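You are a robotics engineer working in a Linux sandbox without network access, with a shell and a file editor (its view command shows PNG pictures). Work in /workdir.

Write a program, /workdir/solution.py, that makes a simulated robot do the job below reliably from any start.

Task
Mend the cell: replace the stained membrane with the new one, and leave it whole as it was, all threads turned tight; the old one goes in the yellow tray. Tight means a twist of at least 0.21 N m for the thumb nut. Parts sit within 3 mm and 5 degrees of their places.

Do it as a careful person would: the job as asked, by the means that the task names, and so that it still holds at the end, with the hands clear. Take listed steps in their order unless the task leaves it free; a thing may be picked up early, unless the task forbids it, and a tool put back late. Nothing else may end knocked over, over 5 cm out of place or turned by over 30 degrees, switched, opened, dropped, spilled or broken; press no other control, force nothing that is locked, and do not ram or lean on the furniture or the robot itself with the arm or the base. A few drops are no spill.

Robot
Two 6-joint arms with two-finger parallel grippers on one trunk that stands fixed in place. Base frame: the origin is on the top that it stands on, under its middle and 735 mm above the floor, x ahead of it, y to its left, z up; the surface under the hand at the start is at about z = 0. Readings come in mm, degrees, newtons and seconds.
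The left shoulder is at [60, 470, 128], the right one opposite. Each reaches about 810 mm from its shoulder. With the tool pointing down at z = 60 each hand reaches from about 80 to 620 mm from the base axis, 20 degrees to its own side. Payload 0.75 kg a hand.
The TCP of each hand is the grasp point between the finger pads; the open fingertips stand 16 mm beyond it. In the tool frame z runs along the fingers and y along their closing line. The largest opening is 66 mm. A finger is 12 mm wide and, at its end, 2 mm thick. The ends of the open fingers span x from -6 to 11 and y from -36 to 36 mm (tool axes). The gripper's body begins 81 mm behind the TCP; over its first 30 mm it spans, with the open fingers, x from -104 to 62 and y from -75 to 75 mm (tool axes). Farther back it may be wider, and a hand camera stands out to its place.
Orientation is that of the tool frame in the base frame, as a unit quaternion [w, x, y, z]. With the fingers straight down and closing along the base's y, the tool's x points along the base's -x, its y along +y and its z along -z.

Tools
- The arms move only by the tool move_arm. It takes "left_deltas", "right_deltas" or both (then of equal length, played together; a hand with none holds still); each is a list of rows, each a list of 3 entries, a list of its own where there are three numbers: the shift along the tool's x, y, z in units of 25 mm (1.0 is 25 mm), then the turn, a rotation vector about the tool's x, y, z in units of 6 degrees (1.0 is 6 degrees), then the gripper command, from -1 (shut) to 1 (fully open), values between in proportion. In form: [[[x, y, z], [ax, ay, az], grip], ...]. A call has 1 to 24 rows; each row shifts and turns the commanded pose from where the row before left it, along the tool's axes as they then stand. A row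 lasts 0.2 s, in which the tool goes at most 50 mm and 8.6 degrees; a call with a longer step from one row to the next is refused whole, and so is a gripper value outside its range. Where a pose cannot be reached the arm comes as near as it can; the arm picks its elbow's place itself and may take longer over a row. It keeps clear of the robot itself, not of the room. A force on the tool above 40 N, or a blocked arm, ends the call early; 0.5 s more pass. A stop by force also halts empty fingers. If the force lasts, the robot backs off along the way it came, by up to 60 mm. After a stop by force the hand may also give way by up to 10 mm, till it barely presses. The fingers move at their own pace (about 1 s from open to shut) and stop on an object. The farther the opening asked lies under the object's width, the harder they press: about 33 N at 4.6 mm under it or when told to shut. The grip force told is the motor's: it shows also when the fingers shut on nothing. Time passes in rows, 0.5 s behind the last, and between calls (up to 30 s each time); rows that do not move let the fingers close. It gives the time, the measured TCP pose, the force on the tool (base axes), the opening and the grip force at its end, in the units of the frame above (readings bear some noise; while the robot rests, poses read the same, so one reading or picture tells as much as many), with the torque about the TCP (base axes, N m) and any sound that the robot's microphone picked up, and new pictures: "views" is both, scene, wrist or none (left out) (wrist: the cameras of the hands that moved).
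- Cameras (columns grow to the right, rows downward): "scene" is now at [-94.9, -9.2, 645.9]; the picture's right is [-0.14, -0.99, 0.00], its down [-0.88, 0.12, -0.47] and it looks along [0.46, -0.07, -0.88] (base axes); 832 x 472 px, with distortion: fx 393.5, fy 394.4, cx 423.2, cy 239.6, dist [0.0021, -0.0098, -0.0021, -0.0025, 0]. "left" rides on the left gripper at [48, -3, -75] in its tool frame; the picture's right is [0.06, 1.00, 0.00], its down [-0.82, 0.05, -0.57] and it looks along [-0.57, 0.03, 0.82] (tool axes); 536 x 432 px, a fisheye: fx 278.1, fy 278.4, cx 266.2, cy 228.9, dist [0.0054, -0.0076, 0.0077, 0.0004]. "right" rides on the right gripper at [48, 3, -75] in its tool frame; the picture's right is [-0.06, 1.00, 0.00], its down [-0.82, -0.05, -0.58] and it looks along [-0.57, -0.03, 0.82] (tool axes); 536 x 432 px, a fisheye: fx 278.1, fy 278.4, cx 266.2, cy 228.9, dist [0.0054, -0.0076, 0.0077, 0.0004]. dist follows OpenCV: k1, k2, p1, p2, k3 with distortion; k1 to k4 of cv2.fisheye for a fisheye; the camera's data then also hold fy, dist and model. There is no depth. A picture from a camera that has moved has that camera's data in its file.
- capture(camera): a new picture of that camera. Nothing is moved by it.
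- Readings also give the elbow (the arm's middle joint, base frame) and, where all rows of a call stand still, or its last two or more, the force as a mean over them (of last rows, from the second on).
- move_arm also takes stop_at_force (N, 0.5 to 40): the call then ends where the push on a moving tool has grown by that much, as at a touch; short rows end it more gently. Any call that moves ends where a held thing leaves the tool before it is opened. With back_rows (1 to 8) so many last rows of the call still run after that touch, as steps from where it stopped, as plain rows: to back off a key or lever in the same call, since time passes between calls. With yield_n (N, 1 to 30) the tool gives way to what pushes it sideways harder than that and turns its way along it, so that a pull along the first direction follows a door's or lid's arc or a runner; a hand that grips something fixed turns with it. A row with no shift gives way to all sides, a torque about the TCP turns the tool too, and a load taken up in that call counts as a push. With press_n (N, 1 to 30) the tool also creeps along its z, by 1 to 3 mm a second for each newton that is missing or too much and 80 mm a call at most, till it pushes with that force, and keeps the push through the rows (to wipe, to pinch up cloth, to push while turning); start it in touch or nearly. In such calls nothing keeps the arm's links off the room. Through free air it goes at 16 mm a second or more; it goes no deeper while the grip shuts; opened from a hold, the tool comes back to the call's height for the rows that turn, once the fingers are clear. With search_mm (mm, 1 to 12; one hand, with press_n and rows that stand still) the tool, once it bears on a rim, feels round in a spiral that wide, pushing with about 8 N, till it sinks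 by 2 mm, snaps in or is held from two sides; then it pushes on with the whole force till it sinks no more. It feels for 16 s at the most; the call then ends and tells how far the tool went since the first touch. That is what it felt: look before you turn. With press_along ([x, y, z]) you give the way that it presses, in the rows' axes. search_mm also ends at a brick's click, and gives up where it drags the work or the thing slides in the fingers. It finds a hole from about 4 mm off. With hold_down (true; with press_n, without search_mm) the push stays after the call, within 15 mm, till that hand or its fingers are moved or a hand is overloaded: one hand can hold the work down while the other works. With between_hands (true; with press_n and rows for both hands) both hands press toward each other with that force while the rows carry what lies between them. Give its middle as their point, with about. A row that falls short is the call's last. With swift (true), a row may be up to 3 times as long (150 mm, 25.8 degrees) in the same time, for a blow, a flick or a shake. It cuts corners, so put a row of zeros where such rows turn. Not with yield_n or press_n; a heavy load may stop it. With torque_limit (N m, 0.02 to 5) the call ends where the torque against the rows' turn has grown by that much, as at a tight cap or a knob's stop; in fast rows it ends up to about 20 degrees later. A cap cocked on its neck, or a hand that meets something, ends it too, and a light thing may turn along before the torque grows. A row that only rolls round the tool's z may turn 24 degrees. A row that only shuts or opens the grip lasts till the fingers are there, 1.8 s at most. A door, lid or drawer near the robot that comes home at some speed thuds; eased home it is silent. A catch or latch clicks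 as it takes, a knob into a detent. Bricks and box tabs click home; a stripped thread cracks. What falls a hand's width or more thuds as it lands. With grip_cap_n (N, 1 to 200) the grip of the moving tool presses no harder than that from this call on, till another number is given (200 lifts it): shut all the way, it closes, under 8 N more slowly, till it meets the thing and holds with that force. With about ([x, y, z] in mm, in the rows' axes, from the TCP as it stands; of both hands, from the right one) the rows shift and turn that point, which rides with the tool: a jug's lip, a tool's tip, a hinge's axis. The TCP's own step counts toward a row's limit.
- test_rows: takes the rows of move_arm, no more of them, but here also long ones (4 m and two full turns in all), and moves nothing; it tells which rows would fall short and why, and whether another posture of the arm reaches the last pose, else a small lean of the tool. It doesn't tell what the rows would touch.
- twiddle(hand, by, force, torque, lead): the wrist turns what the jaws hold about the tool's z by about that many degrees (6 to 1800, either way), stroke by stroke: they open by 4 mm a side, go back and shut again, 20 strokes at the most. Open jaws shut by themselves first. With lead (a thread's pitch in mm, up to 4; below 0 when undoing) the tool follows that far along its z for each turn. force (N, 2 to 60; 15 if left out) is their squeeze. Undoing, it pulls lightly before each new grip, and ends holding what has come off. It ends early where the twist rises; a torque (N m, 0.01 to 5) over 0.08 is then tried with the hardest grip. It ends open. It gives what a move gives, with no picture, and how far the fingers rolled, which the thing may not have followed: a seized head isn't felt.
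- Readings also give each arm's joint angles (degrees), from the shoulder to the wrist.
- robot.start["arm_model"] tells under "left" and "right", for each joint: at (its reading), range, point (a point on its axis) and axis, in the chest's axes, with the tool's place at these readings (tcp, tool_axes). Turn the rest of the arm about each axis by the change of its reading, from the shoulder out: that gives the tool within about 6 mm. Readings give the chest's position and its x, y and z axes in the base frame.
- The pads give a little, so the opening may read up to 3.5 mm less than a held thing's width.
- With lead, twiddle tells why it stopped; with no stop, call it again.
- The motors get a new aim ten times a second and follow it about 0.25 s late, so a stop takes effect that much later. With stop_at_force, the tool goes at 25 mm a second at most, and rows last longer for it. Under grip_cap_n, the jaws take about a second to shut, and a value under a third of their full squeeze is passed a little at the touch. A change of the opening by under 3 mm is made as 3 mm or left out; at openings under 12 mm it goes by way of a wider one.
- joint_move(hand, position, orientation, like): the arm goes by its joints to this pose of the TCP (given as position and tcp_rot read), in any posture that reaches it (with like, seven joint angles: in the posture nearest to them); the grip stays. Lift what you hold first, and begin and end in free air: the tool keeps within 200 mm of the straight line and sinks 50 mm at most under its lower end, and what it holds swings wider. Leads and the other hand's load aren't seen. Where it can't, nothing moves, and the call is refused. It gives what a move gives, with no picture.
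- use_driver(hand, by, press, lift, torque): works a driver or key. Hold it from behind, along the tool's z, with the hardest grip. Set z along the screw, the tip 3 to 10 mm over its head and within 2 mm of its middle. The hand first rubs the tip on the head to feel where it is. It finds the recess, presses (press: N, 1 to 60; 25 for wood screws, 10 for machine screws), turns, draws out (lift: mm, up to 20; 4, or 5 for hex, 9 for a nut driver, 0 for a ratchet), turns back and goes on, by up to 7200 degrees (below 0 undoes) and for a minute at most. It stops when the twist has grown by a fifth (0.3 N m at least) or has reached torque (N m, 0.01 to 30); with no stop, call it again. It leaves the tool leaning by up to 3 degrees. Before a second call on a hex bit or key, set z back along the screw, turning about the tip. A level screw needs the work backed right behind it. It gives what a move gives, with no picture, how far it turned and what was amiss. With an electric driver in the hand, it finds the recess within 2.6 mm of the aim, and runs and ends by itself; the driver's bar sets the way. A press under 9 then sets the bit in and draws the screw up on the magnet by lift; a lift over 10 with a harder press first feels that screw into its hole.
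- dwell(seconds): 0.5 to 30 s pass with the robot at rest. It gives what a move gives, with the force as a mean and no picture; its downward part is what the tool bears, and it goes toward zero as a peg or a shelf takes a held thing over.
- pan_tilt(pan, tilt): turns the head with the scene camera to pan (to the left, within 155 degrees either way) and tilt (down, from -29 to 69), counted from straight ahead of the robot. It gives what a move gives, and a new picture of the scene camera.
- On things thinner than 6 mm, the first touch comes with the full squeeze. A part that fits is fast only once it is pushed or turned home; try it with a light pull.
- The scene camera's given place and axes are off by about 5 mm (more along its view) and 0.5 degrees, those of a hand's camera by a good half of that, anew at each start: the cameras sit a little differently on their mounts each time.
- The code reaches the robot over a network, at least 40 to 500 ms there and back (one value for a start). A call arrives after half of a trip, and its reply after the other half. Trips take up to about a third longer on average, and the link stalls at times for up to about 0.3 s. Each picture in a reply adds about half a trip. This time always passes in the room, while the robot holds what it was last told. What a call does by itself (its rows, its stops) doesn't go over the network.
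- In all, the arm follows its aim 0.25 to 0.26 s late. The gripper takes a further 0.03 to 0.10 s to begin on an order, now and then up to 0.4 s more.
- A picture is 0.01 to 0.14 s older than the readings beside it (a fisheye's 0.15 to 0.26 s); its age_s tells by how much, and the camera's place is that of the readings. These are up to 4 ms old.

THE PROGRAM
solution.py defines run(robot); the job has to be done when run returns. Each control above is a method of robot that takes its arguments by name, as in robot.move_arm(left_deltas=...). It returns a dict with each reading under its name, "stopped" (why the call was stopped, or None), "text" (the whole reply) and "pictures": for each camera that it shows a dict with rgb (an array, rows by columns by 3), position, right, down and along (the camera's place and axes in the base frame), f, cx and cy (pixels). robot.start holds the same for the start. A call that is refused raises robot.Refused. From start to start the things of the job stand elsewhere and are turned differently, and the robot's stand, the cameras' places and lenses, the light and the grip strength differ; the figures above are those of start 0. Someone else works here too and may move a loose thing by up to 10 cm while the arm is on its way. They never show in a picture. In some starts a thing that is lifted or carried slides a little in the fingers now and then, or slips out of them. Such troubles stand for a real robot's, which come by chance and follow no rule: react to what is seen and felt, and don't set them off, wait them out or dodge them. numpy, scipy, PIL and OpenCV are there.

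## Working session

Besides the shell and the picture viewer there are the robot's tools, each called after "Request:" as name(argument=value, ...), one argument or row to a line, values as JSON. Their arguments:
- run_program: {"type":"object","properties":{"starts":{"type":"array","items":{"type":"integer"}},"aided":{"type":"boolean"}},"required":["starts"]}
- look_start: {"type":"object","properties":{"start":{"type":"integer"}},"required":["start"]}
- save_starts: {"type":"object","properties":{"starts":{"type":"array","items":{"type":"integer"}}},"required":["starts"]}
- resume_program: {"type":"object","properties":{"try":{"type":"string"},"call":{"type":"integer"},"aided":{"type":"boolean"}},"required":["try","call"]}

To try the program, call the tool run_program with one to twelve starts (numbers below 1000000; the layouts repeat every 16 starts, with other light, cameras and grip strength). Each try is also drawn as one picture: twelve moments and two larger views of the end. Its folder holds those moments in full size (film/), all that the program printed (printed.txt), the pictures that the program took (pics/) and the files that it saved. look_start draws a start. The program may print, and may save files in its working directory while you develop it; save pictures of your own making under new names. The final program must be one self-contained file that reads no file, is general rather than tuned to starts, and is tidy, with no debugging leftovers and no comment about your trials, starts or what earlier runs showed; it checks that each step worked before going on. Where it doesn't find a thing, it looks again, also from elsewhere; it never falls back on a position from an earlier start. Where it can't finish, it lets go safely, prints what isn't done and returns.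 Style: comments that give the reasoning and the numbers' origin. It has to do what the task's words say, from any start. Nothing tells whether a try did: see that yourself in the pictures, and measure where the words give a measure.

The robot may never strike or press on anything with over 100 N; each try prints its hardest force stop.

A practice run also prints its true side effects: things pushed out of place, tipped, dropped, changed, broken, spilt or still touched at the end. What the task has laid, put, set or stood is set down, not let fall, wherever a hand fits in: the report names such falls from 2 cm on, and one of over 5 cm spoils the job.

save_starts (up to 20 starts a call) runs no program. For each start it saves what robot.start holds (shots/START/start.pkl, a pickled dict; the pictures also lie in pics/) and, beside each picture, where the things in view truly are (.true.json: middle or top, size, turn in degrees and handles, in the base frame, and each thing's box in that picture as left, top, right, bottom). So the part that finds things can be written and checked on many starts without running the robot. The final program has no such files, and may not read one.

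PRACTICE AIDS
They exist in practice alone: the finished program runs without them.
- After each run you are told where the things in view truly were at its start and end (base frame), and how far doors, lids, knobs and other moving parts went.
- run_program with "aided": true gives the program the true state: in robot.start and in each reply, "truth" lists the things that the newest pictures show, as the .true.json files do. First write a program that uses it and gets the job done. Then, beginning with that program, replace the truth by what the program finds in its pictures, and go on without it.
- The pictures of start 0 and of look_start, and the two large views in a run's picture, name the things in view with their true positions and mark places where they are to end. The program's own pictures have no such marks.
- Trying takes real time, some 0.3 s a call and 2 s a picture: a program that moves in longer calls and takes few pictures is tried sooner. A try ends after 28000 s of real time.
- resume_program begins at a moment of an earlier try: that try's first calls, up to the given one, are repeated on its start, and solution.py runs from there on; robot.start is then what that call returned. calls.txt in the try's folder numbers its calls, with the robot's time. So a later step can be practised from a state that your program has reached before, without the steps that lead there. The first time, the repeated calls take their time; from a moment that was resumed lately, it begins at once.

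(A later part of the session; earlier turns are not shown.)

```bash
cd /workdir; cat src/50_job.py | sed -n 420,800p
```

```text
    def in_tray(self):
        place = app(inv(self.tray.T), self.old.T[:3, 3]) if self.old in self.lying() else np.inf
        return self.old.flat and (np.abs(place) < [70, 45, 14]).all()

    def scrap(self):
        if self.in_tray():
            self.find_tray()
            self.hover(self.nearest(self.old.T), self.old)
        if self.in_tray():
            return
        arm = self.fetch(self.old, self.tray.T)
        self.travel(arm, arm.placing(arm.facing(self.tray.T) @ shift(z=CLEAR)))
        # The scene camera sees in under the hand whether the tray is still there.
        view = self.scene()
        score, T, _ = spot(view, self.scene_fix @ view.T, self.tray, [0], self.tray.T[:2, 3], 130, SCENE_DOUBT)[0]
        if score < 0.2 or np.hypot(*gap(self.tray.T, T)[:2]) > 10 or abs(T[:3, 0] @ self.tray.T[:3, 1]) > 0.15:
            self.find_tray()
        self.put(arm, self.tray.T @ shift(z=TRAY_FLOOR))

    def plate_on(self, thing):
        if thing in self.stack:
            return
        arm = self.fetch(thing, self.cal.cell())
        self.slide_home(arm, self.onto_studs(arm))

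    def sight_studs(self, arm):
        """Measures the held thing and, past it or through its hole, the cell. Returns the cell's pose."""
        # The load bends the arm a little further than the filter knows.
        seen = self.look_at_cell(arm, self.measure(arm), spread(0.6, 0.3, 0, 0))
        return self.cal.cell() if seen is None else levelled(seen, 0)

    def shake_down(self, arm, place, z, tries):
        """Shakes the held thing down its studs to the height z, never pushing far beyond where it is.

        Where it sticks, it is tried ever farther aside. Returns the place at which it sank, or None.
        """
        stuck = 0
        while arm.held_pose()[2, 3] > z + 2:
            if stuck == tries:
                return None
            before = arm.held_pose()[2, 3]
            # Steps of the golden angle fill a disc evenly, here about 1.5 mm apart.
            aside = place @ shift(*app(turn('z', 137.5 * stuck), [0.85 * np.sqrt(max(0, stuck - 1)), 0, 0]))
            T = arm.placing(aside @ shift(z=max(z - 3, before - 7)))
            arm.shake_to(T, 1.4 + 0.4 * min(stuck, 3))
            arm.correct(arm.error(T) * [0.5, 0.5, 0, 0.5, 0.5, 0.5])
            place, stuck = (aside, 0) if arm.held_pose()[2, 3] < before - 1.5 else (place, stuck + 1)
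        return place

    def onto_studs(self, arm):
        cell = arm.facing(self.cal.cell())
        self.travel(arm, arm.placing(cell @ shift(z=CLEAR)))
        self.measure(arm)
        for tries in (4, 8, 14):
            arm.settle(arm.placing(cell @ shift(z=STUD_TOP + 7)), across=1.5, along=2, tries=3)
            cell = arm.facing(self.sight_studs(arm))
            arm.settle(arm.placing(cell @ shift(z=STUD_TOP + 4)), across=0.8, along=2, tries=4)
            place = self.shake_down(arm, cell, STUD_TOP - 7, tries)
            if place is not None:
                return place
            arm.go(arm.placing(cell @ shift(z=STUD_TOP + 9)), step=6, rest=2)
            self.measure(arm)
        raise Trouble('the %s does not go onto the studs' % arm.held.name)

    def slide_home(self, arm, cell):
        thing, T = arm.held, cell @ shift(z=self.height())
        # A plate that rubs on a stud catches on the ledge where the thread ends.
        if self.shake_down(arm, cell, LEDGE - 5, 8) is None:
            raise Trouble('the %s sticks on the studs' % thing.name)
        if arm.held_pose()[2, 3] > T[2, 3] + 6:
            arm.go(arm.placing(shift(z=4) @ T), step=4)
        self.lower(arm, T)
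        self.release(arm, T)
        arm.go(cell @ shift(GRIP_U, 0, CLEAR + TIP) @ DOWN, step=10, rest=3)
        if self.seen_at(arm, thing, T, spread(0.8, 0.4, 0.3, 0.6)) is None:
            self.astray = thing
            raise Trouble('the %s does not lie on the cell as it should' % thing.name)
        self.stack.append(thing)

    # ---- the nuts

    def onto_nut(self, arm, thing):
        """Brings the open fingers round the nut on its stud. Returns how high the nut's foot is."""
        arm.set_jaws(42)
        T = self.stud(thing) @ shift(z=self.height() + 3)
        self.travel(arm, shift(z=26) @ self.grip_pose(arm, thing, T))
        T = self.seen_at(arm, thing, T, spread(0.5, 3, 0, 0))
        if T is None:
            self.astray = thing
            raise Trouble('the %s is not to be seen on its stud' % thing.name)
        thing.T = levelled(T, max(T[2, 3], self.height()))
        G = self.grip_pose(arm, thing, shift(z=0.5) @ thing.T)
        arm.go(shift(z=4) @ G, step=8)
        arm.settle(G, across=1.0, along=1.5)
        return thing.T[2, 3]

    def unscrew(self, arm, thing):
        self.onto_nut(arm, thing)
        home = arm.roll_at()
        for stroke in range(12):  # it takes some six turns
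            arm.roll_to(ROLL)
            arm.jaws(0)
            if not arm.grips(thing):
                raise Trouble('the fingers have missed the ' + thing.name)
            low = arm.where()[2, 3]
            # Told to rise by 16 mm, the soft arm pulls with some 10 N; only a free nut lets it.
            arm.rise(16)
            arm.roll(-2 * ROLL)
            if arm.where()[2, 3] > low + 6:
                break
            arm.rise(-16 + PITCH * 2 * ROLL / 360)
            arm.jaws(40)
        else:
            raise Trouble('the %s does not come off' % thing.name)
        self.screwed.remove(thing)
        arm.held, arm.hold = thing, inv(shift(z=NUT_HEAD + TIP - 0.5) @ DOWN)
        arm.rise(12)
        arm.roll_to(home)

    def nut_off(self, thing):
        arm = self.fetch(thing)
        self.put(arm, self.room(thing.name, thing, [arm]))

    def grip_anew(self, arm, thing):
        """Takes the fingers back round the nut for the next clockwise stroke."""
        arm.jaws(40)
        arm.roll_to(-ROLL)
        arm.jaws(0)
        if not arm.grips(thing):
            raise Trouble('the fingers have missed the ' + thing.name)

    def start_thread(self, arm):
        """Sets the held nut on its stud and gives it a turn. Tells whether the thread has taken."""
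        thing = arm.held
        # From here the stud shows just beside the nut.
        self.travel(arm, arm.placing(arm.facing(self.stud(thing)) @ shift(-22, 0, CLEAR)))
        stud = arm.facing(self.sight_studs(arm) @ shift(thing.u))
        arm.go(arm.placing(stud @ shift(z=STUD_TOP + 10)))
        arm.settle(arm.placing(stud @ shift(z=STUD_TOP + 4)), across=0.7, along=2, tries=5)
        stud = self.shake_down(arm, stud, STUD_TOP - 4, 10)  # it sinks by 3 mm before the thread begins
        if stud is None:
            arm.rise(20)
            return False
        arm.shake_to(arm.placing(stud @ shift(z=STUD_TOP - 5)))
        arm.roll_to(ROLL, step=14, rise=-1, torque_limit=0.1)
        self.grip_anew(arm, thing)
        arm.roll(2 * ROLL, step=14, rise=-2 * PITCH, torque_limit=0.1)
        if arm.rise(20) > 5:
            return False
        arm.rise(-19)
        return True

    def run_down(self, arm, thing, free=0):
        """Turns the nut until it meets the clamp plate; for so many strokes it is known to run free."""
        for stroke in range(9):
            self.grip_anew(arm, thing)
            # The stop comes a moment late, and fingers that slip on the knurl for long roll off it.
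            step = 14 if stroke < free else 7
            if arm.roll(2 * ROLL, step=step, rise=-PITCH * 2 * ROLL / 360, torque_limit=0.06):
                arm.jaws(40)
                arm.go(self.above(arm, arm.where()), step=10)
                return
        raise Trouble('the %s does not come down' % thing.name)

    def nut_on(self, thing):
        if thing in self.screwed:
            arm = self.nearest(self.stud(thing))
            self.onto_nut(arm, thing)
            return self.run_down(arm, thing)
        arm = self.fetch(thing, self.stud(thing))
        if not any(self.start_thread(arm) for _ in range(3)):
            raise Trouble('the %s does not take on its stud' % thing.name)
        self.screwed.append(thing)
        arm.held, thing.T = None, self.stud(thing) @ shift(z=self.height())
        self.run_down(arm, thing, free=4)  # it takes some six turns in all

    def tighten(self, thing):
        arm = self.nearest(self.stud(thing))
        if thing not in self.screwed:
            self.nut_on(thing)
        if self.onto_nut(arm, thing) > self.height() + 3:
            self.unscrew(arm, thing)
            raise Trouble('the %s stuck on its way down' % thing.name)
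        # The wrist's own friction shows in the torque, so that is felt first, with the fingers open.
        arm.roll(-30)
        friction = []
        for _ in range(4):
            arm.roll(3, rest=2)
            friction.append(arm.moment[2])
        arm.jaws(0)
        twists = [0, 0]
        while len(twists) < 25 and min(twists[-2:]) < TWIST:  # it grows by 0.02 N m a degree
            arm.roll(2, rest=2)
            twists.append(arm.moment[2] - np.mean(friction))
        if np.mean(twists[-2:]) < 1.25 * TIGHT:
            self.run_down(arm, thing)
            raise Trouble('the %s took a twist of only %.2f N m' % (thing.name, max(twists)))
        arm.jaws(40)
        arm.go(self.above(arm, arm.where()), step=10)

    # ---- after trouble

    def raise_hand(self):
        """Brings the hand up. What has slipped out of it, or does not come along, is then astray."""
        arm = self.at_work
        if arm is None:
            return
        if arm.held:
            arm.jaws(0)
            here, thing = arm.where(), arm.held
            thing.T = arm.held_pose()
            if arm.grips(thing):
                arm.go(self.above(arm, here), step=8, rest=2)
                if arm.error(self.above(arm, here))[2] < 10:
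                    return
                arm.go(here, step=8)
            self.astray, arm.held = thing, None
        if arm.opening > 3:
            arm.jaws(min(66, arm.opening + 12))
        arm.go(self.above(arm, arm.where()), step=8, rest=2)

    def glance(self, arm, thing, T):
        """Whether the thing, fallen in any way, is to be seen with the hand at the level pose T."""
        self.travel(arm, T @ DOWN)
        arm.mounted = arm.mounted or arm.find_mount()
        view, centre = arm.picture(), thing.T[:2, 3]
        if not thing.round:
            score, T, _ = self.best(thing, spot(view, arm.eye(), thing, [0, 20, 40, 65, 90], centre, 130,
                                                spread(5, 9, 10, 5)))
            if score > 0.35:
                self.lay(thing, T)
            return score > 0.35
        found = [how_it_lies(view, arm.eye(), thing, T) for z in self.tops(thing, thing.T, 130)
                 for T in sweep(view, arm.eye(), thing, z, centre, 130, 4) if z in self.tops(thing, T)]
        score, T, tip = self.best(thing, sorted(found, key=lambda f: -f[0]))
        if score > 13:  # a nut scores about 20, other dark things up to 10
            thing.T, thing.tip = T if tip % 180 else turned_like(T, thing.T), tip
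        return score > 13

    def scan(self, thing):
        """Looks for a thing with a hand's camera, from several sides."""
        arm = self.nearest(thing.T)
        if arm.held:
            return False
        arm.set_jaws(66)
        near = arm.facing(levelled(thing.T, 0))
        for u, v in ((30, 0), (50, 60), (50, -60)):
            if self.glance(arm, thing, near @ shift(u, v, 150)):
                # How a nut lies is sure only where no finger hides a part of it.
                if not thing.round or self.glance(arm, thing, pose(near[:3, :3], thing.T[:3, 3]) @ shift(25, 0, 130)):
                    return True
        return False

    def locate(self, thing):
        if not self.scan(thing):
            self.clear()
            self.seek(thing, [0, 20, 40], 0.15)
            if not self.scan(thing) and not any(arm.held for arm in self.arms):
                raise Trouble('the %s is not to be found' % thing.name)

    def turn_over(self, arm, thing, S):
        """Takes a fallen nut and sets it down at S, leaning along its x, which turns the nut towards upright.

        The gripper's body lets the hand lean by 45 degrees with its camera low, and by 35 the other way.
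        A nut that is upside down falls back unless it gets both, so it is first brought to S as it is.
        """
        lean, turned = 0, 45
        if thing.tip == 180 and np.hypot(*gap(S, thing.T)[:2]) < 12:
            lean, turned, thing.T = 35, 80, turned_like(thing.T, S)
        elif thing.tip == 180:
            turned, thing.T = 0, arm.facing(thing.T) @ turn('z', 180)
        N = thing.T @ tipped(thing.tip)
        G = pose(thing.T[:3, :3], app(N, [0, 0, NUT_MIDDLE])) @ turn('y', lean) @ turn('z', 180)
        G = G @ shift(-TIP_X, 0, TIP - 2.5) @ DOWN
        arm.set_jaws(50)
        arm.roll_to(0)  # from where the short way round never crosses the wrist's stop
        self.travel(arm, G @ shift(z=-45))
        seen = arm.look(arm.picture(), thing.shape, N, spread(3, 3, 3, 3))
        if seen is None:
            raise Trouble('the %s has rolled on' % thing.name)
        N, G = (shift(*(seen - N)[:2, 3]) @ T for T in (N, G))
        arm.go(G @ shift(z=-3), step=8)
        arm.settle(G, across=2.0, along=1.2, tries=4)
        arm.jaws(0)
        if not arm.grips(thing):
            raise Trouble('the fingers have missed the ' + thing.name)
        grip = inv(N) @ arm.where()
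        # If it does not get down there, it goes back.
        for T, tip in ((S @ turn('z', 180), thing.tip - turned), (thing.T, thing.tip)):
            thing.T, P = T, T @ tipped(tip) @ grip
            arm.go(self.above(arm, arm.where()), step=10)
            arm.roll_to(0)
            self.travel(arm, shift(z=20) @ P)
            arm.settle(shift(z=6) @ P, across=3, along=2, tries=3)
            arm.shake_to(shift(z=-2) @ P)
            if arm.error(P)[2] > -6:
                break
        arm.jaws(50)
        arm.go(P @ shift(z=-50), step=10)

    def set_upright(self, thing):
        arm = self.nearest(thing.T)
        x, y = arm.shoulder[:2] - thing.T[:2, 3]
        for aside in (-65, 65):  # leaning straight towards the shoulder would stretch the wrist out
            near = flat(*thing.T[:2, 3], 0, np.degrees(np.arctan2(y, x)) + aside * arm.sign)
            S = self.free_spot(thing, [arm], near, fussy=False, leaning=True)
            if S is not None:
                break
        else:
            raise Trouble('there is no room to turn the %s over' % thing.name)
        for _ in range(7):  # from upside down it takes four rounds
            if np.hypot(*gap(S, thing.T)[:2]) > 25 and self.cramped(arm, thing):
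                self.drag(arm, thing)
            else:
                self.turn_over(arm, thing, S)
            self.locate(thing)
            if not thing.tip:
                return
        raise Trouble('the %s does not come to lie upright' % thing.name)

    def trace(self, thing):
        """Finds a thing that has slipped or been moved, and takes in whether it is on the cell."""
        if thing in self.screwed:
            self.screwed.remove(thing)
        self.locate(thing)
        if thing.tip:
            self.set_upright(thing)
        x, y, z = app(inv(self.cal.cell()), thing.T[:3, 3])
        if thing.round and np.hypot(x - thing.u, y) < 4 and self.height() - 5 < z < STUD_TOP + 3:
            self.screwed.append(thing)
        elif not thing.round and np.hypot(x, y) < 4 and thing.flat and abs(z - self.height()) < 1:
            self.stack.append(thing)

    def recover(self):
        self.raise_hand()
        if self.astray:
            self.trace(self.astray)
            self.astray = None

    def set_down(self):
        """Puts what the hand still holds on a free spot."""
        arm = self.at_work
        T = self.free_spot(arm.held, [arm], levelled(arm.held_pose(), 0)) if arm and arm.held else None
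        if T is not None:
            self.travel(arm, arm.placing(shift(z=20) @ arm.facing(T)))
            arm.go(arm.placing(arm.facing(T)), step=4, rest=3)
            self.release(arm, T)

    def give_up(self):
        for action in (self.raise_hand, self.set_down, self.raise_hand, self.clear):
            with suppress(Trouble, self.robot.Refused):
                action()


def run(robot):
    job = Job(robot)
    steps = job.steps()
    for k, (what, step) in enumerate(steps):
        for attempt in range(8):
            try:
                if attempt:
                    job.recover()
                step()
                break
            except (Trouble, robot.Refused) as trouble:
                print('Trouble while trying to %s: %s.' % (what, trouble))
        else:
            job.give_up()
            print('Not done: %s.' % '; '.join(what for what, _ in steps[k:]))
            return
    print('The cell is mended.')
```

```bash
cd /workdir; cat src/30_things.py src/35_table.py
```

```text
# ---------------------------------------------------------------- the things

# Sizes in mm, as measured in pictures from the hand cameras. A thing's frame lies in the middle of
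# its underside, with x along its length.
LENGTH = 132                    # of each plate
STUD_U = 52                     # the studs, and each plate's holes, from the middle
STUD_TOP = 95.5
LEDGE = 83                      # where a stud's thread ends and its wider shank begins
SEAT = 42                       # the lowest plate lies at this height
NUT_HEAD = 7                    # a nut's knurled head begins this far above its foot
NUT_MIDDLE = 11.5               # the middle of that head
NUT_R = 14.2                    # over the knurl
BOSS_R = 8.5                    # of the boss under the head
GRIP_U = 3                      # a plate held here has its near hole straight under the camera
BLACK = (0.25, 0.25, 0.25)


class Thing:
    """Something to be found by its edges and by its colour (RGB, with the table as 1)."""

    def __init__(self, name, length, width, height, colour):
        self.name, self.length, self.width, self.height = name, length, width, height
        self.tone = tone_of(colour)
        self.shape = Shape()
        self.paint = None       # points on the top that have the colour
        self.marks = []         # (u, radius) of the rings on the top that no chance match has
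        self.round = length == width
        self.T = None           # where it was last seen or put
        self.flat = True        # whether it lies flat on something of known height
        self.tip = 0            # a fallen nut's pose is T @ tipped(tip)

    def likeness(self, tones):
        # A strong colour varies more with the light than a pale one.
        sigma = 0.06 + 0.25 * np.linalg.norm(self.tone)
        return np.exp(-0.5 * ((tones - self.tone) ** 2).sum(-1) / sigma ** 2)

    def match(self, view, C):
        """From 0 to 1: whether the picture has the thing's colour and marks where C puts them."""
        uv = view.px(app(C, self.paint))
        ok = view.clear(uv)[0]
        if not ok.any():
            return 0.0
        evidence = [1.0]
        for u, radius in self.marks:
            ring = Shape()
            ring.ring(u, radius, self.height)
            weight = edge_offsets(view, ring, C, 1.0)[3]
            evidence.append(weight.mean() if len(weight) > 4 else 0.5)
        return self.likeness(view.tone(view.sample(uv)))[ok].mean() * np.sqrt(min(evidence))

    def hides(self, view, C):
        """The pixels that it covers; a plate's near hole leaves some free."""
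        hidden, hole = np.zeros_like(view.blind), np.full_like(view.blind, not self.round)
        for z in (0, self.height / 2, self.height):
            rim = Shape()
            rim.ring(STUD_U, 4.6, z)
            hole &= view.cover(app(C, rim.P), 0)
            hidden |= view.cover(app(C, corners_of(self.length, self.width, z)))
        return hidden & ~hole

    def corners(self):
        return block(self.length, self.width, 0, self.height)


def block(length, width, z0, z1):
    return np.vstack([corners_of(length, width, z) for z in (z0, z1)])


def grid(us, vs, z):
    return np.array([[u, v, z] for u in us for v in vs], float)


def plate(name, width, height, colour, window=None):
    thing = Thing(name, LENGTH, width, height, colour)
    thing.window, thing.marks = window, [(-STUD_U, 5), (STUD_U, 5)]
    thing.shape.box(LENGTH, width, 0, height)
    for z in (0, height):
        thing.shape.rectangle(LENGTH, width, z)
    for u in (-STUD_U, STUD_U):
        thing.shape.ring(u, 5, height)
    if window:
        thing.shape.rectangle(*window, height)
    thing.paint = grid((-60, -49, 49, 60), (-17, -10, 10, 17), height)
    if not window:
        thing.paint = np.vstack([thing.paint, grid((-30, -10, 10, 30), (-17, 0, 17), height)])
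    return thing


def add_nut(shape, u, z):
    shape.ring(u, 4.6, z + 17, 12)  # the bore
    shape.ring(u, NUT_R, z + 16.5, 24)
    shape.ring(u, NUT_R, z + NUT_HEAD, 24)
    shape.cylinder(u, NUT_R, z + NUT_HEAD, z + 16.5)


def nut(name, u):
    thing = Thing(name, 28, 28, 17, BLACK)
    thing.u = u  # its stud's place along the cell
    add_nut(thing.shape, 0, 0)
    thing.shape.ring(0, 4.6, 0, 12)
    thing.shape.ring(0, BOSS_R, 0, 20)
    thing.shape.cylinder(0, BOSS_R, 0, NUT_HEAD)
    thing.paint, thing.marks = grid((-7, 7), (-7, 7), 15), [(0, NUT_R)]
    return thing


def tipped(degrees):
    """The pose of a nut that rests tipped so far towards x, with the middle of its head over the origin."""
    s, c = np.sin(np.radians(degrees)), np.cos(np.radians(degrees))
    height = max(r * s + z * c for r, z in ((BOSS_R, NUT_MIDDLE), (NUT_R, 5.5), (NUT_R, -5.5)))
    return shift(z=height) @ turn('y', degrees) @ shift(z=-NUT_MIDDLE)


def tray():
    thing = Thing('yellow tray', 190, 110, 28, (0.83, 0.68, 0.21))
    thing.shape.rectangle(189, 109, 28)
    # Just inside its rim and its foot, so that a fit to the wrong edge has some of them on the table.
    walls = Shape()
    walls.rectangle(182, 102, 28, step=30)
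    walls.rectangle(178, 98, 2, step=30)
    thing.paint = walls.P
    return thing


def cell_shape(plates, nuts):
    """The cell with these plates on it, from the bottom up, and nuts at these places along it."""
    shape = Shape()
    for length, width, top in ((159, 68.5, 28.3), (205, 23, 5.5)):  # the base, and its tabs for the bolts
        shape.rectangle(length, width, top)
        shape.box(length, width, 0, top)
    shape.box(LENGTH, 44, 0, SEAT)
    if not plates:
        shape.rectangle(LENGTH, 44, SEAT)
        shape.rectangle(76, 32, SEAT)  # the grey support under the membrane
    z = SEAT
    for thing in plates:
        shape.box(LENGTH, thing.width, z, z + thing.height)
        z += thing.height
        shape.rectangle(LENGTH, thing.width, z)
    if plates and plates[-1].window:
        shape.rectangle(*plates[-1].window, z)
    for u in (-STUD_U, STUD_U):
        if u in nuts:
            add_nut(shape, u, z)
        else:
            shape.ring(u, 3.05, STUD_TOP, 20)  # the flat inside the chamfer
            shape.cylinder(u, 4, max(z, LEDGE), STUD_TOP - 1)
    return shape


def whole_cell(plates):
    """The cell as it stands at first; its two black nuts give it away."""
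    thing = Thing('cell', 205, 69, SEAT + sum(p.height for p in plates) + 17, BLACK)
    thing.shape = cell_shape(plates, (-STUD_U, STUD_U))
    thing.paint = grid((-STUD_U - 7, -STUD_U + 7, STUD_U - 7, STUD_U + 7), (-7, 7), thing.height)
    thing.marks = [(-STUD_U, NUT_R), (STUD_U, NUT_R)]
    return thing


def sweep(view, camera, thing, z, centre, reach, count=6):
    """The likeliest level poses of a thing that lies at height z within reach of centre, best first."""
    pad = int(thing.length / 4 + thing.width / 8) + 3
    x, y = (c + 2.0 * np.arange(-reach // 2 - pad, reach // 2 + pad) for c in centre)
    img, seen = view.plan(camera, z + thing.height, x, y)
    seen = cv2.erode(seen.astype(np.uint8), np.ones((5, 5))) > 0
    edges = np.where(seen, edge_maps(img, 1), np.float32(0.2))
    colour = np.where(seen, thing.likeness(view.tone(img)), 0.4).astype(np.float32)

    def mean(layers, P):
        cells = np.rint(P[:, :2] / 2).astype(int) + pad
        return sum(m[r:r + len(x) - 2 * pad, c:c + len(y) - 2 * pad] for m, (r, c) in zip(layers, cells)) / len(P)

    top = thing.shape.P[:, 2] == thing.height
    best, best_yaw = 0, 0
    for yaw in range(0, 1 if thing.round else 180, 3):
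        R = turn('z', yaw)
        D = app(R, thing.shape.D[top])
        score = mean([edges[b] for b in direction_bins(D[:, 1], D[:, 0])], app(R, thing.shape.P[top]))
        score *= mean([colour] * len(thing.paint), app(R, thing.paint))
        best, best_yaw = np.maximum(score, best), np.where(score > best, yaw, best_yaw)
    found = []
    for _ in range(count):
        r, c = np.unravel_index(best.argmax(), best.shape)
        found.append(flat(x[r + pad], y[c + pad], z, best_yaw[r, c]))
        best[max(r - 5, 0):r + 6, max(c - 5, 0):c + 6] = 0
    return found


def spot(view, camera, thing, heights, centre, reach, doubt):
    """Scores and poses of what looks like the thing, best first; doubt is that of the camera's pose."""
    found = []
    for z in heights:
        for T in sweep(view, camera, thing, z, centre, reach):
            C = inv(camera) @ T
            # To a hand's camera the sweep's grain is many pixels, so that takes a search first.
            seen = fit(view, thing.shape, C, np.diag(doubt ** 2), start=None if view.fisheye else C)
            T = camera @ seen.C
            found.append((seen.quality * thing.match(view, seen.C), T, min(heights, key=lambda h: abs(h - T[2, 3]))))
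    return sorted(found, key=lambda f: -f[0])


def how_it_lies(view, camera, nut, T):
    """The likeliest way in which a nut lies at about the level pose T: its score, that pose and its tip."""
    found = []
    for tip in (0, 46, 90, 180):  # upright, on its boss and its rim, on its side, upside down
        lie = tipped(tip)
        J = np.stack([gap(lie, nudge(np.eye(4), e * 1e-5) @ lie) * 1e5 for e in np.eye(6)], 1)
        for yaw in range(0, 360, 45) if tip % 180 else [0]:
            C = inv(camera) @ T @ turn('z', yaw) @ lie
            seen = fit(view, nut.shape, C, J @ np.diag(spread(4, 1.5, 1.5, 15) ** 2) @ J.T)
            # Edges are counted, not averaged: an upturned nut shows all that an upright one does, and its boss.
            score = (seen.quality - 0.3) * seen.count * nut.match(view, seen.C)
            found.append((score, levelled(camera @ seen.C @ inv(lie), T[2, 3]), tip))
    return max(found, key=lambda f: f[0])


class Table:
    """Where on the table there is room, from pictures of the scene camera."""
    X, Y = np.arange(-40, 470, 2.0), np.arange(-460, 460, 2.0)

    def __init__(self):
        self.strange = np.ones((len(self.X), len(self.Y)), bool)  # neither bare nor a known thing

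    def mask(self, outlines):
        mask = np.zeros(self.strange.shape, np.uint8)
        for P in outlines:
            cells = np.rint((P[:, 1::-1] - [self.Y[0], self.X[0]]) / 2).astype(np.int32)
            cv2.fillConvexPoly(mask, cv2.convexHull(cells), 1)
        return mask

    def update(self, view, camera, things, links):
        """Takes in a picture, but for what the links of the arms hide. Both are given by their corners."""
        img, seen = view.plan(camera, 0, self.X, self.Y)
        # Bare table is near white and has no sharp edges; soft shadows darken it by up to a half.
        busy = ~seen | (edge_maps(img, 0).max(0) > 0.7) | (np.linalg.norm(view.tone(img), axis=-1) > 0.15)
        eye = camera[:3, 3]

        def behind(P):
            return eye + (P - eye) * eye[2] / np.maximum(eye[2] - P[:, 2:], 100)

        known = self.mask([np.vstack([P, behind(P)]) for P in things])
        known = cv2.dilate(known, cv2.getStructuringElement(cv2.MORPH_ELLIPSE, (21, 21)))  # and their shadows
        self.strange = np.where(self.mask(map(behind, links)), self.strange, busy & (known == 0))

    def patches(self):
        """All that is strange, and the patches of it that are large enough to be of any height."""
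        _, labels, stats, _ = cv2.connectedComponentsWithStats((~self.strange).astype(np.uint8), connectivity=4)
        closed = labels != 1 + stats[1:, cv2.CC_STAT_AREA].argmax()  # a white thing shows only its outline
        strange = cv2.morphologyEx(closed.astype(np.uint8), cv2.MORPH_OPEN, np.ones((3, 3)))
        _, labels, stats, _ = cv2.connectedComponentsWithStats(strange)
        # Under 25 by 25 mm it is a shadow's edge or something flat.
        return strange > 0, (strange > 0) & (stats[labels, cv2.CC_STAT_AREA] > 150)

    @staticmethod
    def touches(mask, P):
        """For each place of the origin: whether the outline P would meet the mask."""
        size = int(np.abs(P).max() / 2) + 1
        kernel = np.zeros((2 * size + 1,) * 2, np.float32)
        cv2.fillConvexPoly(kernel, np.rint(P[:, 1::-1] / 2 + size).astype(np.int32), 1)
        return cv2.filter2D(mask.astype(np.float32), -1, kernel, borderType=cv2.BORDER_REPLICATE) > 3

    @staticmethod
    def needs(thing, air, leaning=False):
        """Outlines of a thing and of the fingers, which stand 7 mm off it and are 17 mm thick further up."""
        parts = [(thing.length, thing.width, 0), (24, thing.width + 44, 0)]
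        if leaning:  # such a hand is low over this much
            parts.append((170, 70, 55))
        return [corners_of(length + 2 * air, width + 2 * air, 0) + [u, 0, 0] for length, width, u in parts]

    def room(self, thing, arms, near, low, high, kept, fussy=True, leaning=False):
        """The level pose most like near at which these arms can put the thing down and take it up.

        low and high are outlines of what the gripper's body clears and does not; kept, of other spots.
        Unless fussy, it takes a spot that is just large enough. A leaning hand leans along the pose's x.
        """
        strange, large = self.patches()
        tall = large | (self.mask(high) > 0)
        taken = tall | (self.mask(low) > 0)
        prices = [(taken, 5, np.inf)] + fussy * [(taken, 16, 60), (strange, 5, 100), (self.mask(kept), 0, 500)]
        X, Y = np.meshgrid(self.X, self.Y, indexing='ij')
        # The gripper's body, with 10 mm of air.
        body = corners_of(104 + 62 + 20, 150 + 20, 0) + [70 if leaning else GRIP_U - 21, 0, 0]
        best, least = None, np.inf
        for extra in (0, 20, -20, 40, -40):
            T = near @ turn('z', extra)
            R = turn('z', yaw_of(T))
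            cost = np.hypot(X - T[0, 3], Y - T[1, 3]) + 4 * abs(extra)  # counted in mm of way
            for mask, air, price in prices:
                cost[np.any([self.touches(mask, app(R, P)) for P in self.needs(thing, air, leaning)], 0)] += price
            # The arm keeps off the camera's mast; a fallen nut may have to be taken from any side.
            cost[(np.hypot(X, Y) < (140 if leaning else 115)) | (X < 50)] = np.inf
            for arm in arms:
                distance = np.hypot(X - arm.shoulder[0], Y - arm.shoulder[1])
                cost[self.touches(tall, app(R if leaning else turn('z', yaw_of(arm.facing(T))), body))] = np.inf
                cost[(distance > REACH - 15) | (distance < 215)] = np.inf
            if cost.min() < least:
                r, c = np.unravel_index(cost.argmin(), cost.shape)
                best, least = flat(X[r, c], Y[r, c], 0, yaw_of(T)), cost.min()
        return best
```

```bash
cd /workdir; cat src/20_vision.py; cat dev/harness.py dev/dbg.py dev/x4.py
```

```text
# ---------------------------------------------------------------- pictures

class View:
    """A picture with its lens model; T is the camera's pose as read."""

    def __init__(self, pic):
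        self.rgb = np.asarray(pic['rgb'])
        self.h, self.w = self.rgb.shape[:2]
        self.T = pose(orthonormal(np.array([pic['right'], pic['down'], pic['along']]).T), pic['position'])
        self.f = np.array([pic['f'], pic.get('fy', pic['f'])])
        self.c = np.array([pic['cx'], pic['cy']])
        self.k = np.r_[pic.get('dist', []), np.zeros(5)]
        self.fisheye = pic.get('model') == 'fisheye'
        self.img = cv2.GaussianBlur(self.rgb.astype(np.float32), (0, 0), 0.7)
        self.blind = np.zeros((self.h, self.w), bool)  # pixels that hide the things looked for
        self.maps = {}

    def _stretch(self, angle):
        k, a = self.k, angle * angle
        return 1 + a * (k[0] + a * (k[1] + a * (k[2] + a * k[3])))

    def px(self, P):
        """Pixels of points in the camera's frame."""
        P, k = np.asarray(P, float), self.k
        if self.fisheye:
            r = np.hypot(P[..., 0], P[..., 1]) + 1e-9
            angle = np.arctan2(r, P[..., 2])
            return P[..., :2] * (angle * self._stretch(angle) / r)[..., None] * self.f + self.c
        depth = np.maximum(P[..., 2], 1e-3)
        x, y = np.clip(P[..., 0] / depth, -2, 2), np.clip(P[..., 1] / depth, -2, 2)
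        r2 = x * x + y * y
        g = 1 + r2 * (k[0] + r2 * (k[1] + r2 * k[4]))
        return np.stack([x * g + 2 * k[2] * x * y + k[3] * (r2 + 2 * x * x),
                         y * g + k[2] * (r2 + 2 * y * y) + 2 * k[3] * x * y], -1) * self.f + self.c

    def ray(self, uv):
        """Directions of pixels in the camera's frame."""
        m = (np.asarray(uv, float) - self.c) / self.f
        if self.fisheye:
            r = np.hypot(m[..., 0], m[..., 1]) + 1e-9
            angle = r
            for _ in range(5):
                angle = r / self._stretch(angle)
            return np.concatenate([m * (np.sin(angle) / r)[..., None], np.cos(angle)[..., None]], -1)
        d = np.concatenate([m, np.ones_like(m[..., :1])], -1)
        for _ in range(5):
            d[..., :2] += m - (self.px(d) - self.c) / self.f
        return d

    def sample(self, uv):
        """Colours at subpixel places."""
        m = uv.reshape(len(uv), -1, 2).astype(np.float32)
        out = cv2.remap(self.img, m[..., 0], m[..., 1], cv2.INTER_LINEAR, borderMode=cv2.BORDER_REPLICATE)
        return out.reshape(uv.shape[:-1] + (3,))

    def clear(self, uv):
        """Which places are inside the picture and not hidden; also their row and column."""
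        col = np.clip(np.rint(uv[..., 0]), 0, self.w - 1).astype(int)
        row = np.clip(np.rint(uv[..., 1]), 0, self.h - 1).astype(int)
        inside = (col > 1) & (col < self.w - 2) & (row > 1) & (row < self.h - 2)
        return inside & ~self.blind[row, col], row, col

    def cover(self, P, margin=3):
        """Mask of the outline P (camera frame), grown by margin pixels."""
        t = np.linspace(0, 1, 10, endpoint=False)[:, None, None]
        outline = (P + t * (np.roll(P, -1, 0) - P)).transpose(1, 0, 2).reshape(-1, 3)
        mask = np.zeros((self.h, self.w), np.uint8)
        points = np.rint(self.px(outline)).astype(np.int32)
        cv2.fillPoly(mask, [points], 1)
        cv2.polylines(mask, [points], True, 1, 2 * margin + 1)
        return mask > 0

    def edges(self, slack):
        if slack not in self.maps:
            self.maps[slack] = edge_maps(self.img, slack)
        return self.maps[slack]

    def tone(self, colours):
        """Colours freed of the camera's cast; the bare table, which fills most of a picture, is white."""
        some = self.img[::4, ::4].reshape(-1, 3)
        white = np.median(some[some.min(1) >= np.percentile(some.min(1), 65)], 0)
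        return tone_of(colours / white)

    def plan(self, camera, z, x, y):
        """The plane at height z as seen from straight above, rows along x and columns along y (2 mm each)."""
        X, Y = np.meshgrid(np.repeat(x, 2) + np.tile([-0.5, 0.5], len(x)),
                           np.repeat(y, 2) + np.tile([-0.5, 0.5], len(y)), indexing='ij')
        P = app(inv(camera), np.stack([X, Y, np.full_like(X, z)], -1))
        uv = self.px(P)
        seen = self.clear(uv)[0] & (P[..., 2] > 0)
        return cv2.resize(self.sample(uv), (len(y), len(x)), interpolation=cv2.INTER_AREA), seen[::2, ::2]


def tone_of(rgb):
    """Redness, blueness and (counting for less, as shade changes it) lightness of colours; white is 0."""
    r, g, b = np.moveaxis(np.log((np.asarray(rgb) + 0.1) / 1.1), -1, 0)
    return np.stack([r - g, b - g, 0.2 * g], -1)


def edge_maps(img, slack):
    """For 12 directions: how well each pixel lies within slack pixels of such an edge."""
    g = np.log(img + 25)
    gx, gy = cv2.Sobel(g, cv2.CV_32F, 1, 0) / 8, cv2.Sobel(g, cv2.CV_32F, 0, 1) / 8
    xx, xy, yy = (cv2.GaussianBlur((a * b).mean(2), (0, 0), 0.8) for a, b in ((gx, gx), (gx, gy), (gy, gy)))
    energy, angle = np.hypot(xx - yy, 2 * xy), 0.5 * np.arctan2(2 * xy, xx - yy)
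    # Saturates at 2 % a pixel, so that a faint white edge counts like a black one.
    strength = energy / (energy + 0.02 ** 2)
    disc = cv2.getStructuringElement(cv2.MORPH_ELLIPSE, (2 * slack + 1,) * 2)
    maps = []
    for b in range(12):
        c = np.cos(angle - np.float32(b * np.pi / 12))
        for _ in range(4):
            c *= c
        maps.append(cv2.GaussianBlur(cv2.dilate(strength * c, disc), (0, 0), 0.6 * slack + 0.3))
    return np.array(maps)


def direction_bins(across, down):
    """Which of the edge maps belongs to an edge that runs this way in a picture."""
    return np.rint(np.arctan2(down, across) / np.pi * 12 + 6).astype(int) % 12


class Shape:
    """Points along a thing's edges, and the boxes and upright cylinders that hide them."""

    def __init__(self):
        self.P, self.D = np.zeros((0, 3)), np.zeros((0, 3))
        self.boxes, self.cylinders = [], []

    def _add(self, P, D):
        self.P, self.D = np.vstack([self.P, P]), np.vstack([self.D, np.broadcast_to(D, P.shape)])

    def line(self, a, b, step=6.0):
        a, b = np.array(a, float), np.array(b, float)
        length = np.linalg.norm(b - a)
        n = max(1, int(length / step))
        self._add(a + (np.arange(n)[:, None] + 0.5) / n * (b - a), (b - a) / length)

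    def ring(self, u, radius, z, n=14):
        a = np.arange(n) * 2 * np.pi / n
        self._add(np.stack([u + radius * np.cos(a), radius * np.sin(a), z + 0 * a], 1),
                  np.stack([-np.sin(a), np.cos(a), 0 * a], 1))

    def rectangle(self, length, width, z, u=0.0, step=6.0):
        corners = corners_of(length, width, z) + [u, 0, 0]
        for i in range(4):
            self.line(corners[i - 1], corners[i], step)

    def box(self, length, width, z0, z1, u=0.0):
        self.boxes.append(np.array([[u - length / 2, -width / 2, z0], [u + length / 2, width / 2, z1]]))

    def cylinder(self, u, radius, z0, z1):
        self.cylinders.append((np.array([u, 0.0]), radius, z0, z1))

    def visible(self, C):
        """Edge points and their directions that a camera sees; C is the thing's pose in its frame."""
        eye, P, D = inv(C)[:3, 3], [self.P], [self.D]
        for centre, radius, z0, z1 in self.cylinders:  # their flanks depend on the viewpoint
            e = eye[:2] - centre
            if np.hypot(*e) > 2 * radius:
                z = np.arange(z0 + 2, z1 - 1, 4.0)
                for a in np.arctan2(e[1], e[0]) + np.array([-1, 1]) * np.arccos(radius / np.hypot(*e)):
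                    P.append(np.c_[np.tile(centre + radius * np.array([np.cos(a), np.sin(a)]), (len(z), 1)), z])
                    D.append(np.tile([0, 0, 1.0], (len(z), 1)))
        P, D = np.vstack(P), np.vstack(D)
        d = eye - P
        d[np.abs(d) < 1e-9] = 1e-9
        hidden = np.zeros(len(P), bool)
        skin = 0.05  # a solid does not hide its own surface
        for low, high in self.boxes:
            a, b = (low + skin - P) / d, (high - skin - P) / d
            hidden |= np.maximum(np.minimum(a, b).max(1), 0) < np.minimum(np.maximum(a, b).min(1), 1)
        for centre, radius, z0, z1 in self.cylinders:
            a, b = (z0 + skin - P[:, 2]) / d[:, 2], (z1 - skin - P[:, 2]) / d[:, 2]
            t0, t1 = np.maximum(np.minimum(a, b), 0), np.minimum(np.maximum(a, b), 1)
            t = np.clip(((centre - P[:, :2]) * d[:, :2]).sum(1) / (d[:, :2] ** 2).sum(1), t0, np.maximum(t0, t1))
            hidden |= (t0 < t1) & (np.linalg.norm(P[:, :2] + t[:, None] * d[:, :2] - centre, axis=1) < radius - skin)
        return P[~hidden], D[~hidden]


def corners_of(length, width, z):
    return np.array([[a * length / 2, b * width / 2, z] for a, b in ((1, 1), (-1, 1), (-1, -1), (1, -1))])


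def search(view, shape, C, cov, n=3000):
    """Of poses drawn about C, the one whose edges lie best on the picture's; ever finer."""
    rng = np.random.default_rng(0)
    root = np.linalg.cholesky(cov)
    best = [C]
    for slack, scale in ((4, 1.2), (2, 0.3), (1, 0.1)):
        maps, found = view.edges(slack), []
        for B in best:
            P, D = shape.visible(B)
            x = rng.normal(size=(n // len(best), 6)) @ root.T * scale
            x[0] = 0
            Rs, ts = B[:3, :3] @ rot(x[:, 3:]), app(B, x[:, :3])
            ok, row, col = view.clear(view.px(P @ Rs.transpose(0, 2, 1) + ts[:, None]))
            t = view.px(app(B, P + D)) - view.px(app(B, P))
            score = np.where(ok, maps[direction_bins(*t.T), row, col], 0.3).mean(1)
            found += [(score[k], pose(Rs[k], ts[k])) for k in np.argsort(-score)[:6]]
        best = [T for _, T in sorted(found, key=lambda f: -f[0])[:6]]
    return best[0]


def edge_offsets(view, shape, C, sigma):
    """For each visible edge point: its normal, the offset along it to the likeliest edge, a weight."""
    P, D = shape.visible(C)
    uv = view.px(app(C, P))
    t = view.px(app(C, P + D)) - uv
    length = np.linalg.norm(t, axis=1)
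    ok = view.clear(uv)[0] & (length > 0.15)
    P, uv, t = P[ok], uv[ok], t[ok] / length[ok, None]
    normal = np.stack([-t[:, 1], t[:, 0]], 1)
    if not len(P):
        return P, normal, np.zeros(0), np.zeros(0)
    reach = np.ceil(2.5 * sigma + 2)
    s = np.arange(-reach, reach + 0.1, 0.5)
    across = uv[:, None] + s[:, None] * normal[:, None]
    profile = view.sample(across[:, :, None] + np.arange(-2, 3)[:, None] * t[:, None, None]).mean(2)
    g = np.linalg.norm(profile[:, 2:] - profile[:, :-2], axis=2) / np.sqrt(3) * view.clear(across[:, 1:-1])[0]
    before, here, after = g[:, :-2], g[:, 1:-1], g[:, 2:]
    peak = (here >= before) & (here > after) & (before > 0) & (after > 0)
    offset = peak * (s[2:-2] + 0.25 * (before - after) / np.minimum(before - 2 * here + after, -1e-6))
    # Three grey levels a pixel is about where an edge rises out of the grain.
    weight = peak * here ** 2 / (here ** 2 + 3.0 ** 2) * np.exp(-0.5 * (offset / sigma) ** 2)
    pick = np.arange(len(P)), weight.argmax(1)
    return P, normal, offset[pick], weight[pick]


Fit = namedtuple('Fit', 'C cov quality count')


def fit(view, shape, C0, cov, start=None):
    """The pose that lays the shape's edges on the picture's, given the prior C0, cov."""
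    C = search(view, shape, C0, cov) if start is None else start
    prior = np.linalg.inv(cov)
    for sigma in (3, 2, 1.5, 1, 1, 0.8, 0.8):
        P, normal, offset, weight = edge_offsets(view, shape, C, sigma)
        uv = view.px(app(C, P))
        J = np.stack([((view.px(app(nudge(C, e * 1e-4), P)) - uv) * normal).sum(1) * 1e4 for e in np.eye(6)], 1)
        info = J.T @ (J * weight[:, None]) / sigma ** 2 + prior
        C = nudge(C, np.linalg.solve(info, J.T @ (weight * offset) / sigma ** 2 - prior @ gap(C0, C)))
    return Fit(C, np.linalg.inv(info), weight.mean() if len(P) else 0.0, len(P))


# ======== development harness (not part of the final program)
import os, traceback, time as _time
LOG=[]; STATE=dict(calls=0,t=0.,truth={},n=0)
class Proxy:
    def __init__(s,robot): s.r=robot; s.start=robot.start; s.Refused=robot.Refused
    def __getattr__(s,name):
        f=getattr(s.r,name)
        def call(**k):
            STATE['calls']+=1
            r=f(**k); STATE['t']=r.get('time_s',STATE['t'])
            if r.get('truth'): STATE['truth']=r['truth']
            if r.get('pictures'): STATE['pic']=list(r['pictures'].values())[0]
            if r.get('stopped'): say('STOPPED',r['stopped'])
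            for l in r.get('text','').split('\n'):
                if 'sound' in l.lower() or 'heard' in l.lower() or 'short' in l.lower(): say('TEXT',l[:200])
            return r
        return call
LINES=[]; _print=print
def say(*a): LINES.append(' '.join(['[%d %.0f]'%(STATE['calls'],STATE['t'])]+[str(x) for x in a]))
def print(*a): say('PRINT',*a); _print('[%d %.0f]'%(STATE['calls'],STATE['t']),*a)
def d6(d): return '%s %s'%(np.round(d[:3],1),np.round(np.degrees(d[3:]),1))
def truth_of(name,near):
    c=[t for t in STATE['truth'] if t['name'] in name and 'centre' in t]
    if not c: return ''
    t=min(c,key=lambda t:np.linalg.norm(np.array(t['centre'][:2])-near[:2,3])); return 'true %s z%s yaw %s tilt %s'%(t['centre'][:2],t['foot_top_z'][0],t['yaw'],t['tilt'])
_fit=fit
def fit(view,shape,C0,cov,start=None):
    f=_fit(view,shape,C0,cov,start); STATE['fit']=(f,C0,cov,shape,view); return f
def keep(tag,arm,ok,**k):
    f,C0,cov,shape,view=STATE['fit']
    LOG.append(dict(tag=tag,call=STATE['calls'],ok=ok,side=arm.side,pic={a:b for a,b in STATE['pic'].items() if a!='rgb'},C=f.C,C0=C0,cov=cov,quality=f.quality,P=shape.visible(f.C)[0].astype(np.float32),
        q=arm.q,where=arm.where(),camera=arm.camera(),mount=arm.mount,opening=arm.opening,hold=arm.hold,truth=[t for t in STATE['truth'] if any(w in t['name'] for w in('membrane','nut','frame','feed','block','clamp','tray'))],**k))
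def patch(cls,name):
    def deco(g):
        f=getattr(cls,name); setattr(cls,name,lambda s,*a,**k:g(f,s,*a,**k))
    return deco
@patch(Arm,'look')
def _(f,s,view,shape,T,*a,**k):
    r=f(s,view,shape,T,*a,**k); ft,C0,cov,_,_=STATE['fit']; d=gap(C0,ft.C)
    say('  look','cell' if callable(T) else 'thing','OK' if r is not None else 'FAIL','q %.2f n %d chi %.0f'%(ft.quality,ft.count,d@np.linalg.solve(cov,d)),d6(d),'' if r is None else r[:3,3].round(1))
    keep('cell' if callable(T) else 'thing',s,r is not None); return r
@patch(Arm,'settle')
def _(f,s,T,*a,**k):
    c=STATE['calls']; r=f(s,T,*a,**k); say('  settle',r,STATE['calls']-c,'err',d6(s.error(T)),'trim',d6(s.trim)); return r
@patch(Arm,'find_mount')
def _(f,s):
    r=f(s); say('  mount',r,'%.2f'%STATE['fit'][0].quality,s.mount[:3,3].round(1)); return r
@patch(Arm,'jaws')
def _(f,s,o):
    r=f(s,o); say('  jaws',o,'->',s.opening,s.reply[s.side+'_finger_force'],'at',s.where()[:3,3].round(1),'F',s.force,'Mz',s.moment[2]); return r
@patch(Arm,'roll')
def _(f,s,d,*a,**k):
    r=f(s,d,*a,**k); say('  roll %.0f -> %.1f'%(d,s.roll_at()),'at',s.where()[:3,3].round(1),'F',s.force,'Mz',s.moment[2],'open',s.opening); return r
@patch(Job,'measure')
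def _(f,s,arm,*a,**k):
    H=arm.hold; ok=False
    try: r=f(s,arm,*a,**k); ok=True; return r
    finally:
        ft=STATE['fit'][0]; say('  measure',arm.held.name,'OK' if ok else 'FAIL','q %.2f m %.2f'%(ft.quality,arm.held.match(STATE['fit'][4],ft.C)),d6(gap(H,arm.hold)),'at',arm.held_pose()[:3,3].round(1),truth_of(arm.held.name,arm.held_pose())); keep('held',arm,ok,name=arm.held.name)
_spot=spot
def spot(view,camera,thing,*a,**k):
    r=_spot(view,camera,thing,*a,**k); far=[x[0] for x in r if np.linalg.norm(x[1][:2,3]-r[0][1][:2,3])>25]
    say('  spot',thing.name,'%.2f (%.2f)'%(r[0][0],max(far,default=0)),r[0][1][:3,3].round(1),'yaw %.1f z %g'%(yaw_of(r[0][1]),r[0][2]),truth_of(thing.name,r[0][1])); return r
@patch(Job,'lower')
def _(f,s,arm,T):
    c=STATE['calls']
    try: return f(s,arm,T)
    finally: say('  lower',STATE['calls']-c,d6(gap(T,arm.held_pose())),'F',arm.force)
@patch(Arm,'play')
def _(f,s,poses,**k):
    r=f(s,poses,**k)
    if STATE.get('verbose') is not None and s.held is not None: say('    play',len(poses),'held',d6(gap(STATE['verbose'],s.where()@s.hold)),'F',s.force,'M',s.moment)
    return r
@patch(Job,'shake_down')
def _(f,s,arm,cell,z,n):
    STATE['verbose']=cell
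    try: r=f(s,arm,cell,z,n); say('  shake',z,None if r is None else gap(cell,r)[:2]); return r
    finally: STATE['verbose']=None
@patch(Job,'room')
def _(f,s,*a):
    r=f(s,*a); say('  room',a[0],r[:2,3],round(yaw_of(r))); return r
def checkpoint(job,k):
    r=job.robot; job.robot=None; rep=[a.reply for a in job.arms]
    for a in job.arms: a.robot=None; a.reply=None
    def plain(o,seen):
        if isinstance(o,(Thing,Arm,_Job,Calibration,Chain,Shape,Table)):
            if id(o) not in seen: seen[id(o)]=None; seen[id(o)]=(type(o).__name__,{n:plain(v,seen) for n,v in o.__dict__.items()})
            return ('REF',id(o))
        if isinstance(o,(list,tuple)): return type(o)(plain(v,seen) for v in o)
        if isinstance(o,dict): return {n:plain(v,seen) for n,v in o.items()}
        return o
    seen={}; root=plain(job,seen)
    pickle.dump((root,seen,k,STATE['calls']),open('ck_%s.pkl'%k,'wb'))
    job.robot=r
    for a,x in zip(job.arms,rep): a.robot=r; a.reply=x
def restore(path,robot):
    root,seen,k,calls=pickle.load(open(path,'rb')); objs={i:object.__new__(globals()[v[0]]) for i,v in seen.items()}
    def build(o):
        if isinstance(o,tuple) and len(o)==2 and isinstance(o[0],str) and o[0]=='REF': return objs[o[1]]
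        if isinstance(o,(list,tuple)): return type(o)(build(v) for v in o)
        if isinstance(o,dict): return {n:build(v) for n,v in o.items()}
        return o
    for i,v in seen.items(): objs[i].__dict__.update(build(v[1]))
    job=build(root); job.robot=robot
    for a in job.arms: a.robot=robot
    STATE['calls']=calls; return job,k
@patch(Job,'recover')
def _(f,s):
    say('RECOVER after',STATE.get('last_tb','')); return f(s)
_run,_Job=run,Job
def run(robot):
    global Job
    robot=Proxy(robot)
    try:
        resume=RESUME and robot.start.get('time_s',1)>0
        if resume:
            job,first=restore('/workdir/runs/'+RESUME,robot)
            if 'refresh' in globals(): refresh(job)
            if 'experiment' in globals(): return experiment(job)
        else:
            job,first=_Job(robot),0
            if 'experiment' in globals(): return experiment(job)
        def wrap_step(k,what,step):
            def g():
                if STATE.get('k')!=k:
                    if k>first or not resume: checkpoint(job,k)
                    say('STEP',k,what)
                STATE['k']=k; step()
            return g
        steps=[(w,wrap_step(k,w,st)) for k,(w,st) in enumerate(job.steps()) if first<=k<globals().get('LAST',99)]
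        class Shim:
            def __init__(s,r): pass
            def steps(s): return steps
            def __getattr__(s,n): return getattr(job,n)
        Job=Shim
        try: _run(robot)
        finally: Job=_Job
    except Exception: say('EXC',traceback.format_exc()[-1500:]); _print('EXC',traceback.format_exc()[-400:])
    finally:
        pickle.dump(LOG,open('log.pkl','wb')); open('log.txt','w').write('\n'.join(LINES)+'\n')
@patch(_Job,'lay')
def _(f,s,thing,T):
    f(s,thing,T); say('  lay',thing.name,T[:3,3].round(1),'yaw %.0f tilt %.0f'%(yaw_of(T),tilt_of(T)),'flat',thing.flat,thing.T[2,3].round(1),truth_of(thing.name,T))
@patch(Arm,'rise')
def _(f,s,mm):
    r=f(s,mm); say('  rise %.1f -> %.1f'%(mm,r)); return r
import pickle
np.set_printoptions(precision=2, suppress=True, linewidth=200)
def draw(view,C,shape,sc=2,img=None,col=(0,255,0)):
    im=cv2.resize(view.rgb,None,fx=sc,fy=sc,interpolation=cv2.INTER_CUBIC) if img is None else img
    P,D=shape.visible(C); U=view.px(app(C,P)); ok=view.clear(U)[0]
    for u,o in zip(U,ok): cv2.circle(im,tuple(int(round(((x+.5)*sc-.5)*16)) for x in u),14,col if o else (255,0,0),-1,cv2.LINE_AA,4)
    return im
def save(name,ims,cols=2):
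    h=max(i.shape[0] for i in ims); w=max(i.shape[1] for i in ims)
    W=np.zeros((h*((len(ims)+cols-1)//cols),w*cols,3),np.uint8)
    for k,i in enumerate(ims): W[h*(k//cols):h*(k//cols)+i.shape[0],w*(k%cols):w*(k%cols)+i.shape[1]]=i
    cv2.imwrite(name,W[...,::-1])
def desc(T): return '%s yaw %.2f tilt %s'%(T[:3,3],yaw_of(T),np.degrees(T[:2,2]))
def refresh(job):
    t=tray(); job.tray.paint,job.tray.tone=t.paint,t.tone
    for t in [job.tray,job.old,job.new]+job.covers+job.nuts: t.tip=0
    from PIL import Image
    import glob
    rgb=np.array(Image.open(sorted(glob.glob('/workdir/runs/%s/pics/*scene.png'%RESUME.split('/')[0]))[4]).convert('RGB'))
    view=View(dict(rgb=rgb,right=[1,0,0],down=[0,1,0],along=[0,0,1],position=[0,0,0],f=1,cx=0,cy=0))
    job.dark=cv2.dilate(np.uint8(job.nuts[0].likeness(view.tone(view.img))>0.3),np.ones((7,7)))>0
    for n in job.nuts:
        m=nut(n.name,n.u); n.shape,n.paint,n.marks=m.shape,m.paint,m.marks
_hil=how_it_lies
def how_it_lies(*a):
    r=_hil(*a); say('    lies %.1f'%r[0],desc(r[1]),r[2],truth_of('thumb nut',r[1])); return r
@patch(_Job,'turn_over')
def _(f,s,arm,thing,S):
    say('  turn_over',thing.tip,desc(thing.T)); _print('turn_over',thing.tip,thing.T[:2,3].round(),STATE['calls']); STATE['all']=True
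    try: f(s,arm,thing,S)
    finally: STATE['all']=False
@patch(Arm,'play')
def _(f,s,poses,**k):
    r=f(s,poses,**k)
    if STATE.get('all'): say('    play',len(poses),s.where()[:3,3].round(1),'axis',s.where()[:3,2],'q',np.degrees(s.q).round(),'F',s.force,'open',s.opening)
    return r
def experiment(job):
    n=job.nuts['ck_s' in RESUME]
    n.T=job.places[n.name][1]; job.astray=n
    for k in range(3):
        try: job.recover(); break
        except Trouble as e: print('Trouble',e)
    job.nut_off(n); job.clear(); print('done')

@patch(_Job,'drag')
def _(f,s,arm,thing):
    say('  drag',thing.name,thing.tip,desc(thing.T)); _print('drag',thing.tip,thing.T[:2,3].round()); STATE['all']=True
    try: f(s,arm,thing)
    finally: STATE['all']=False
```

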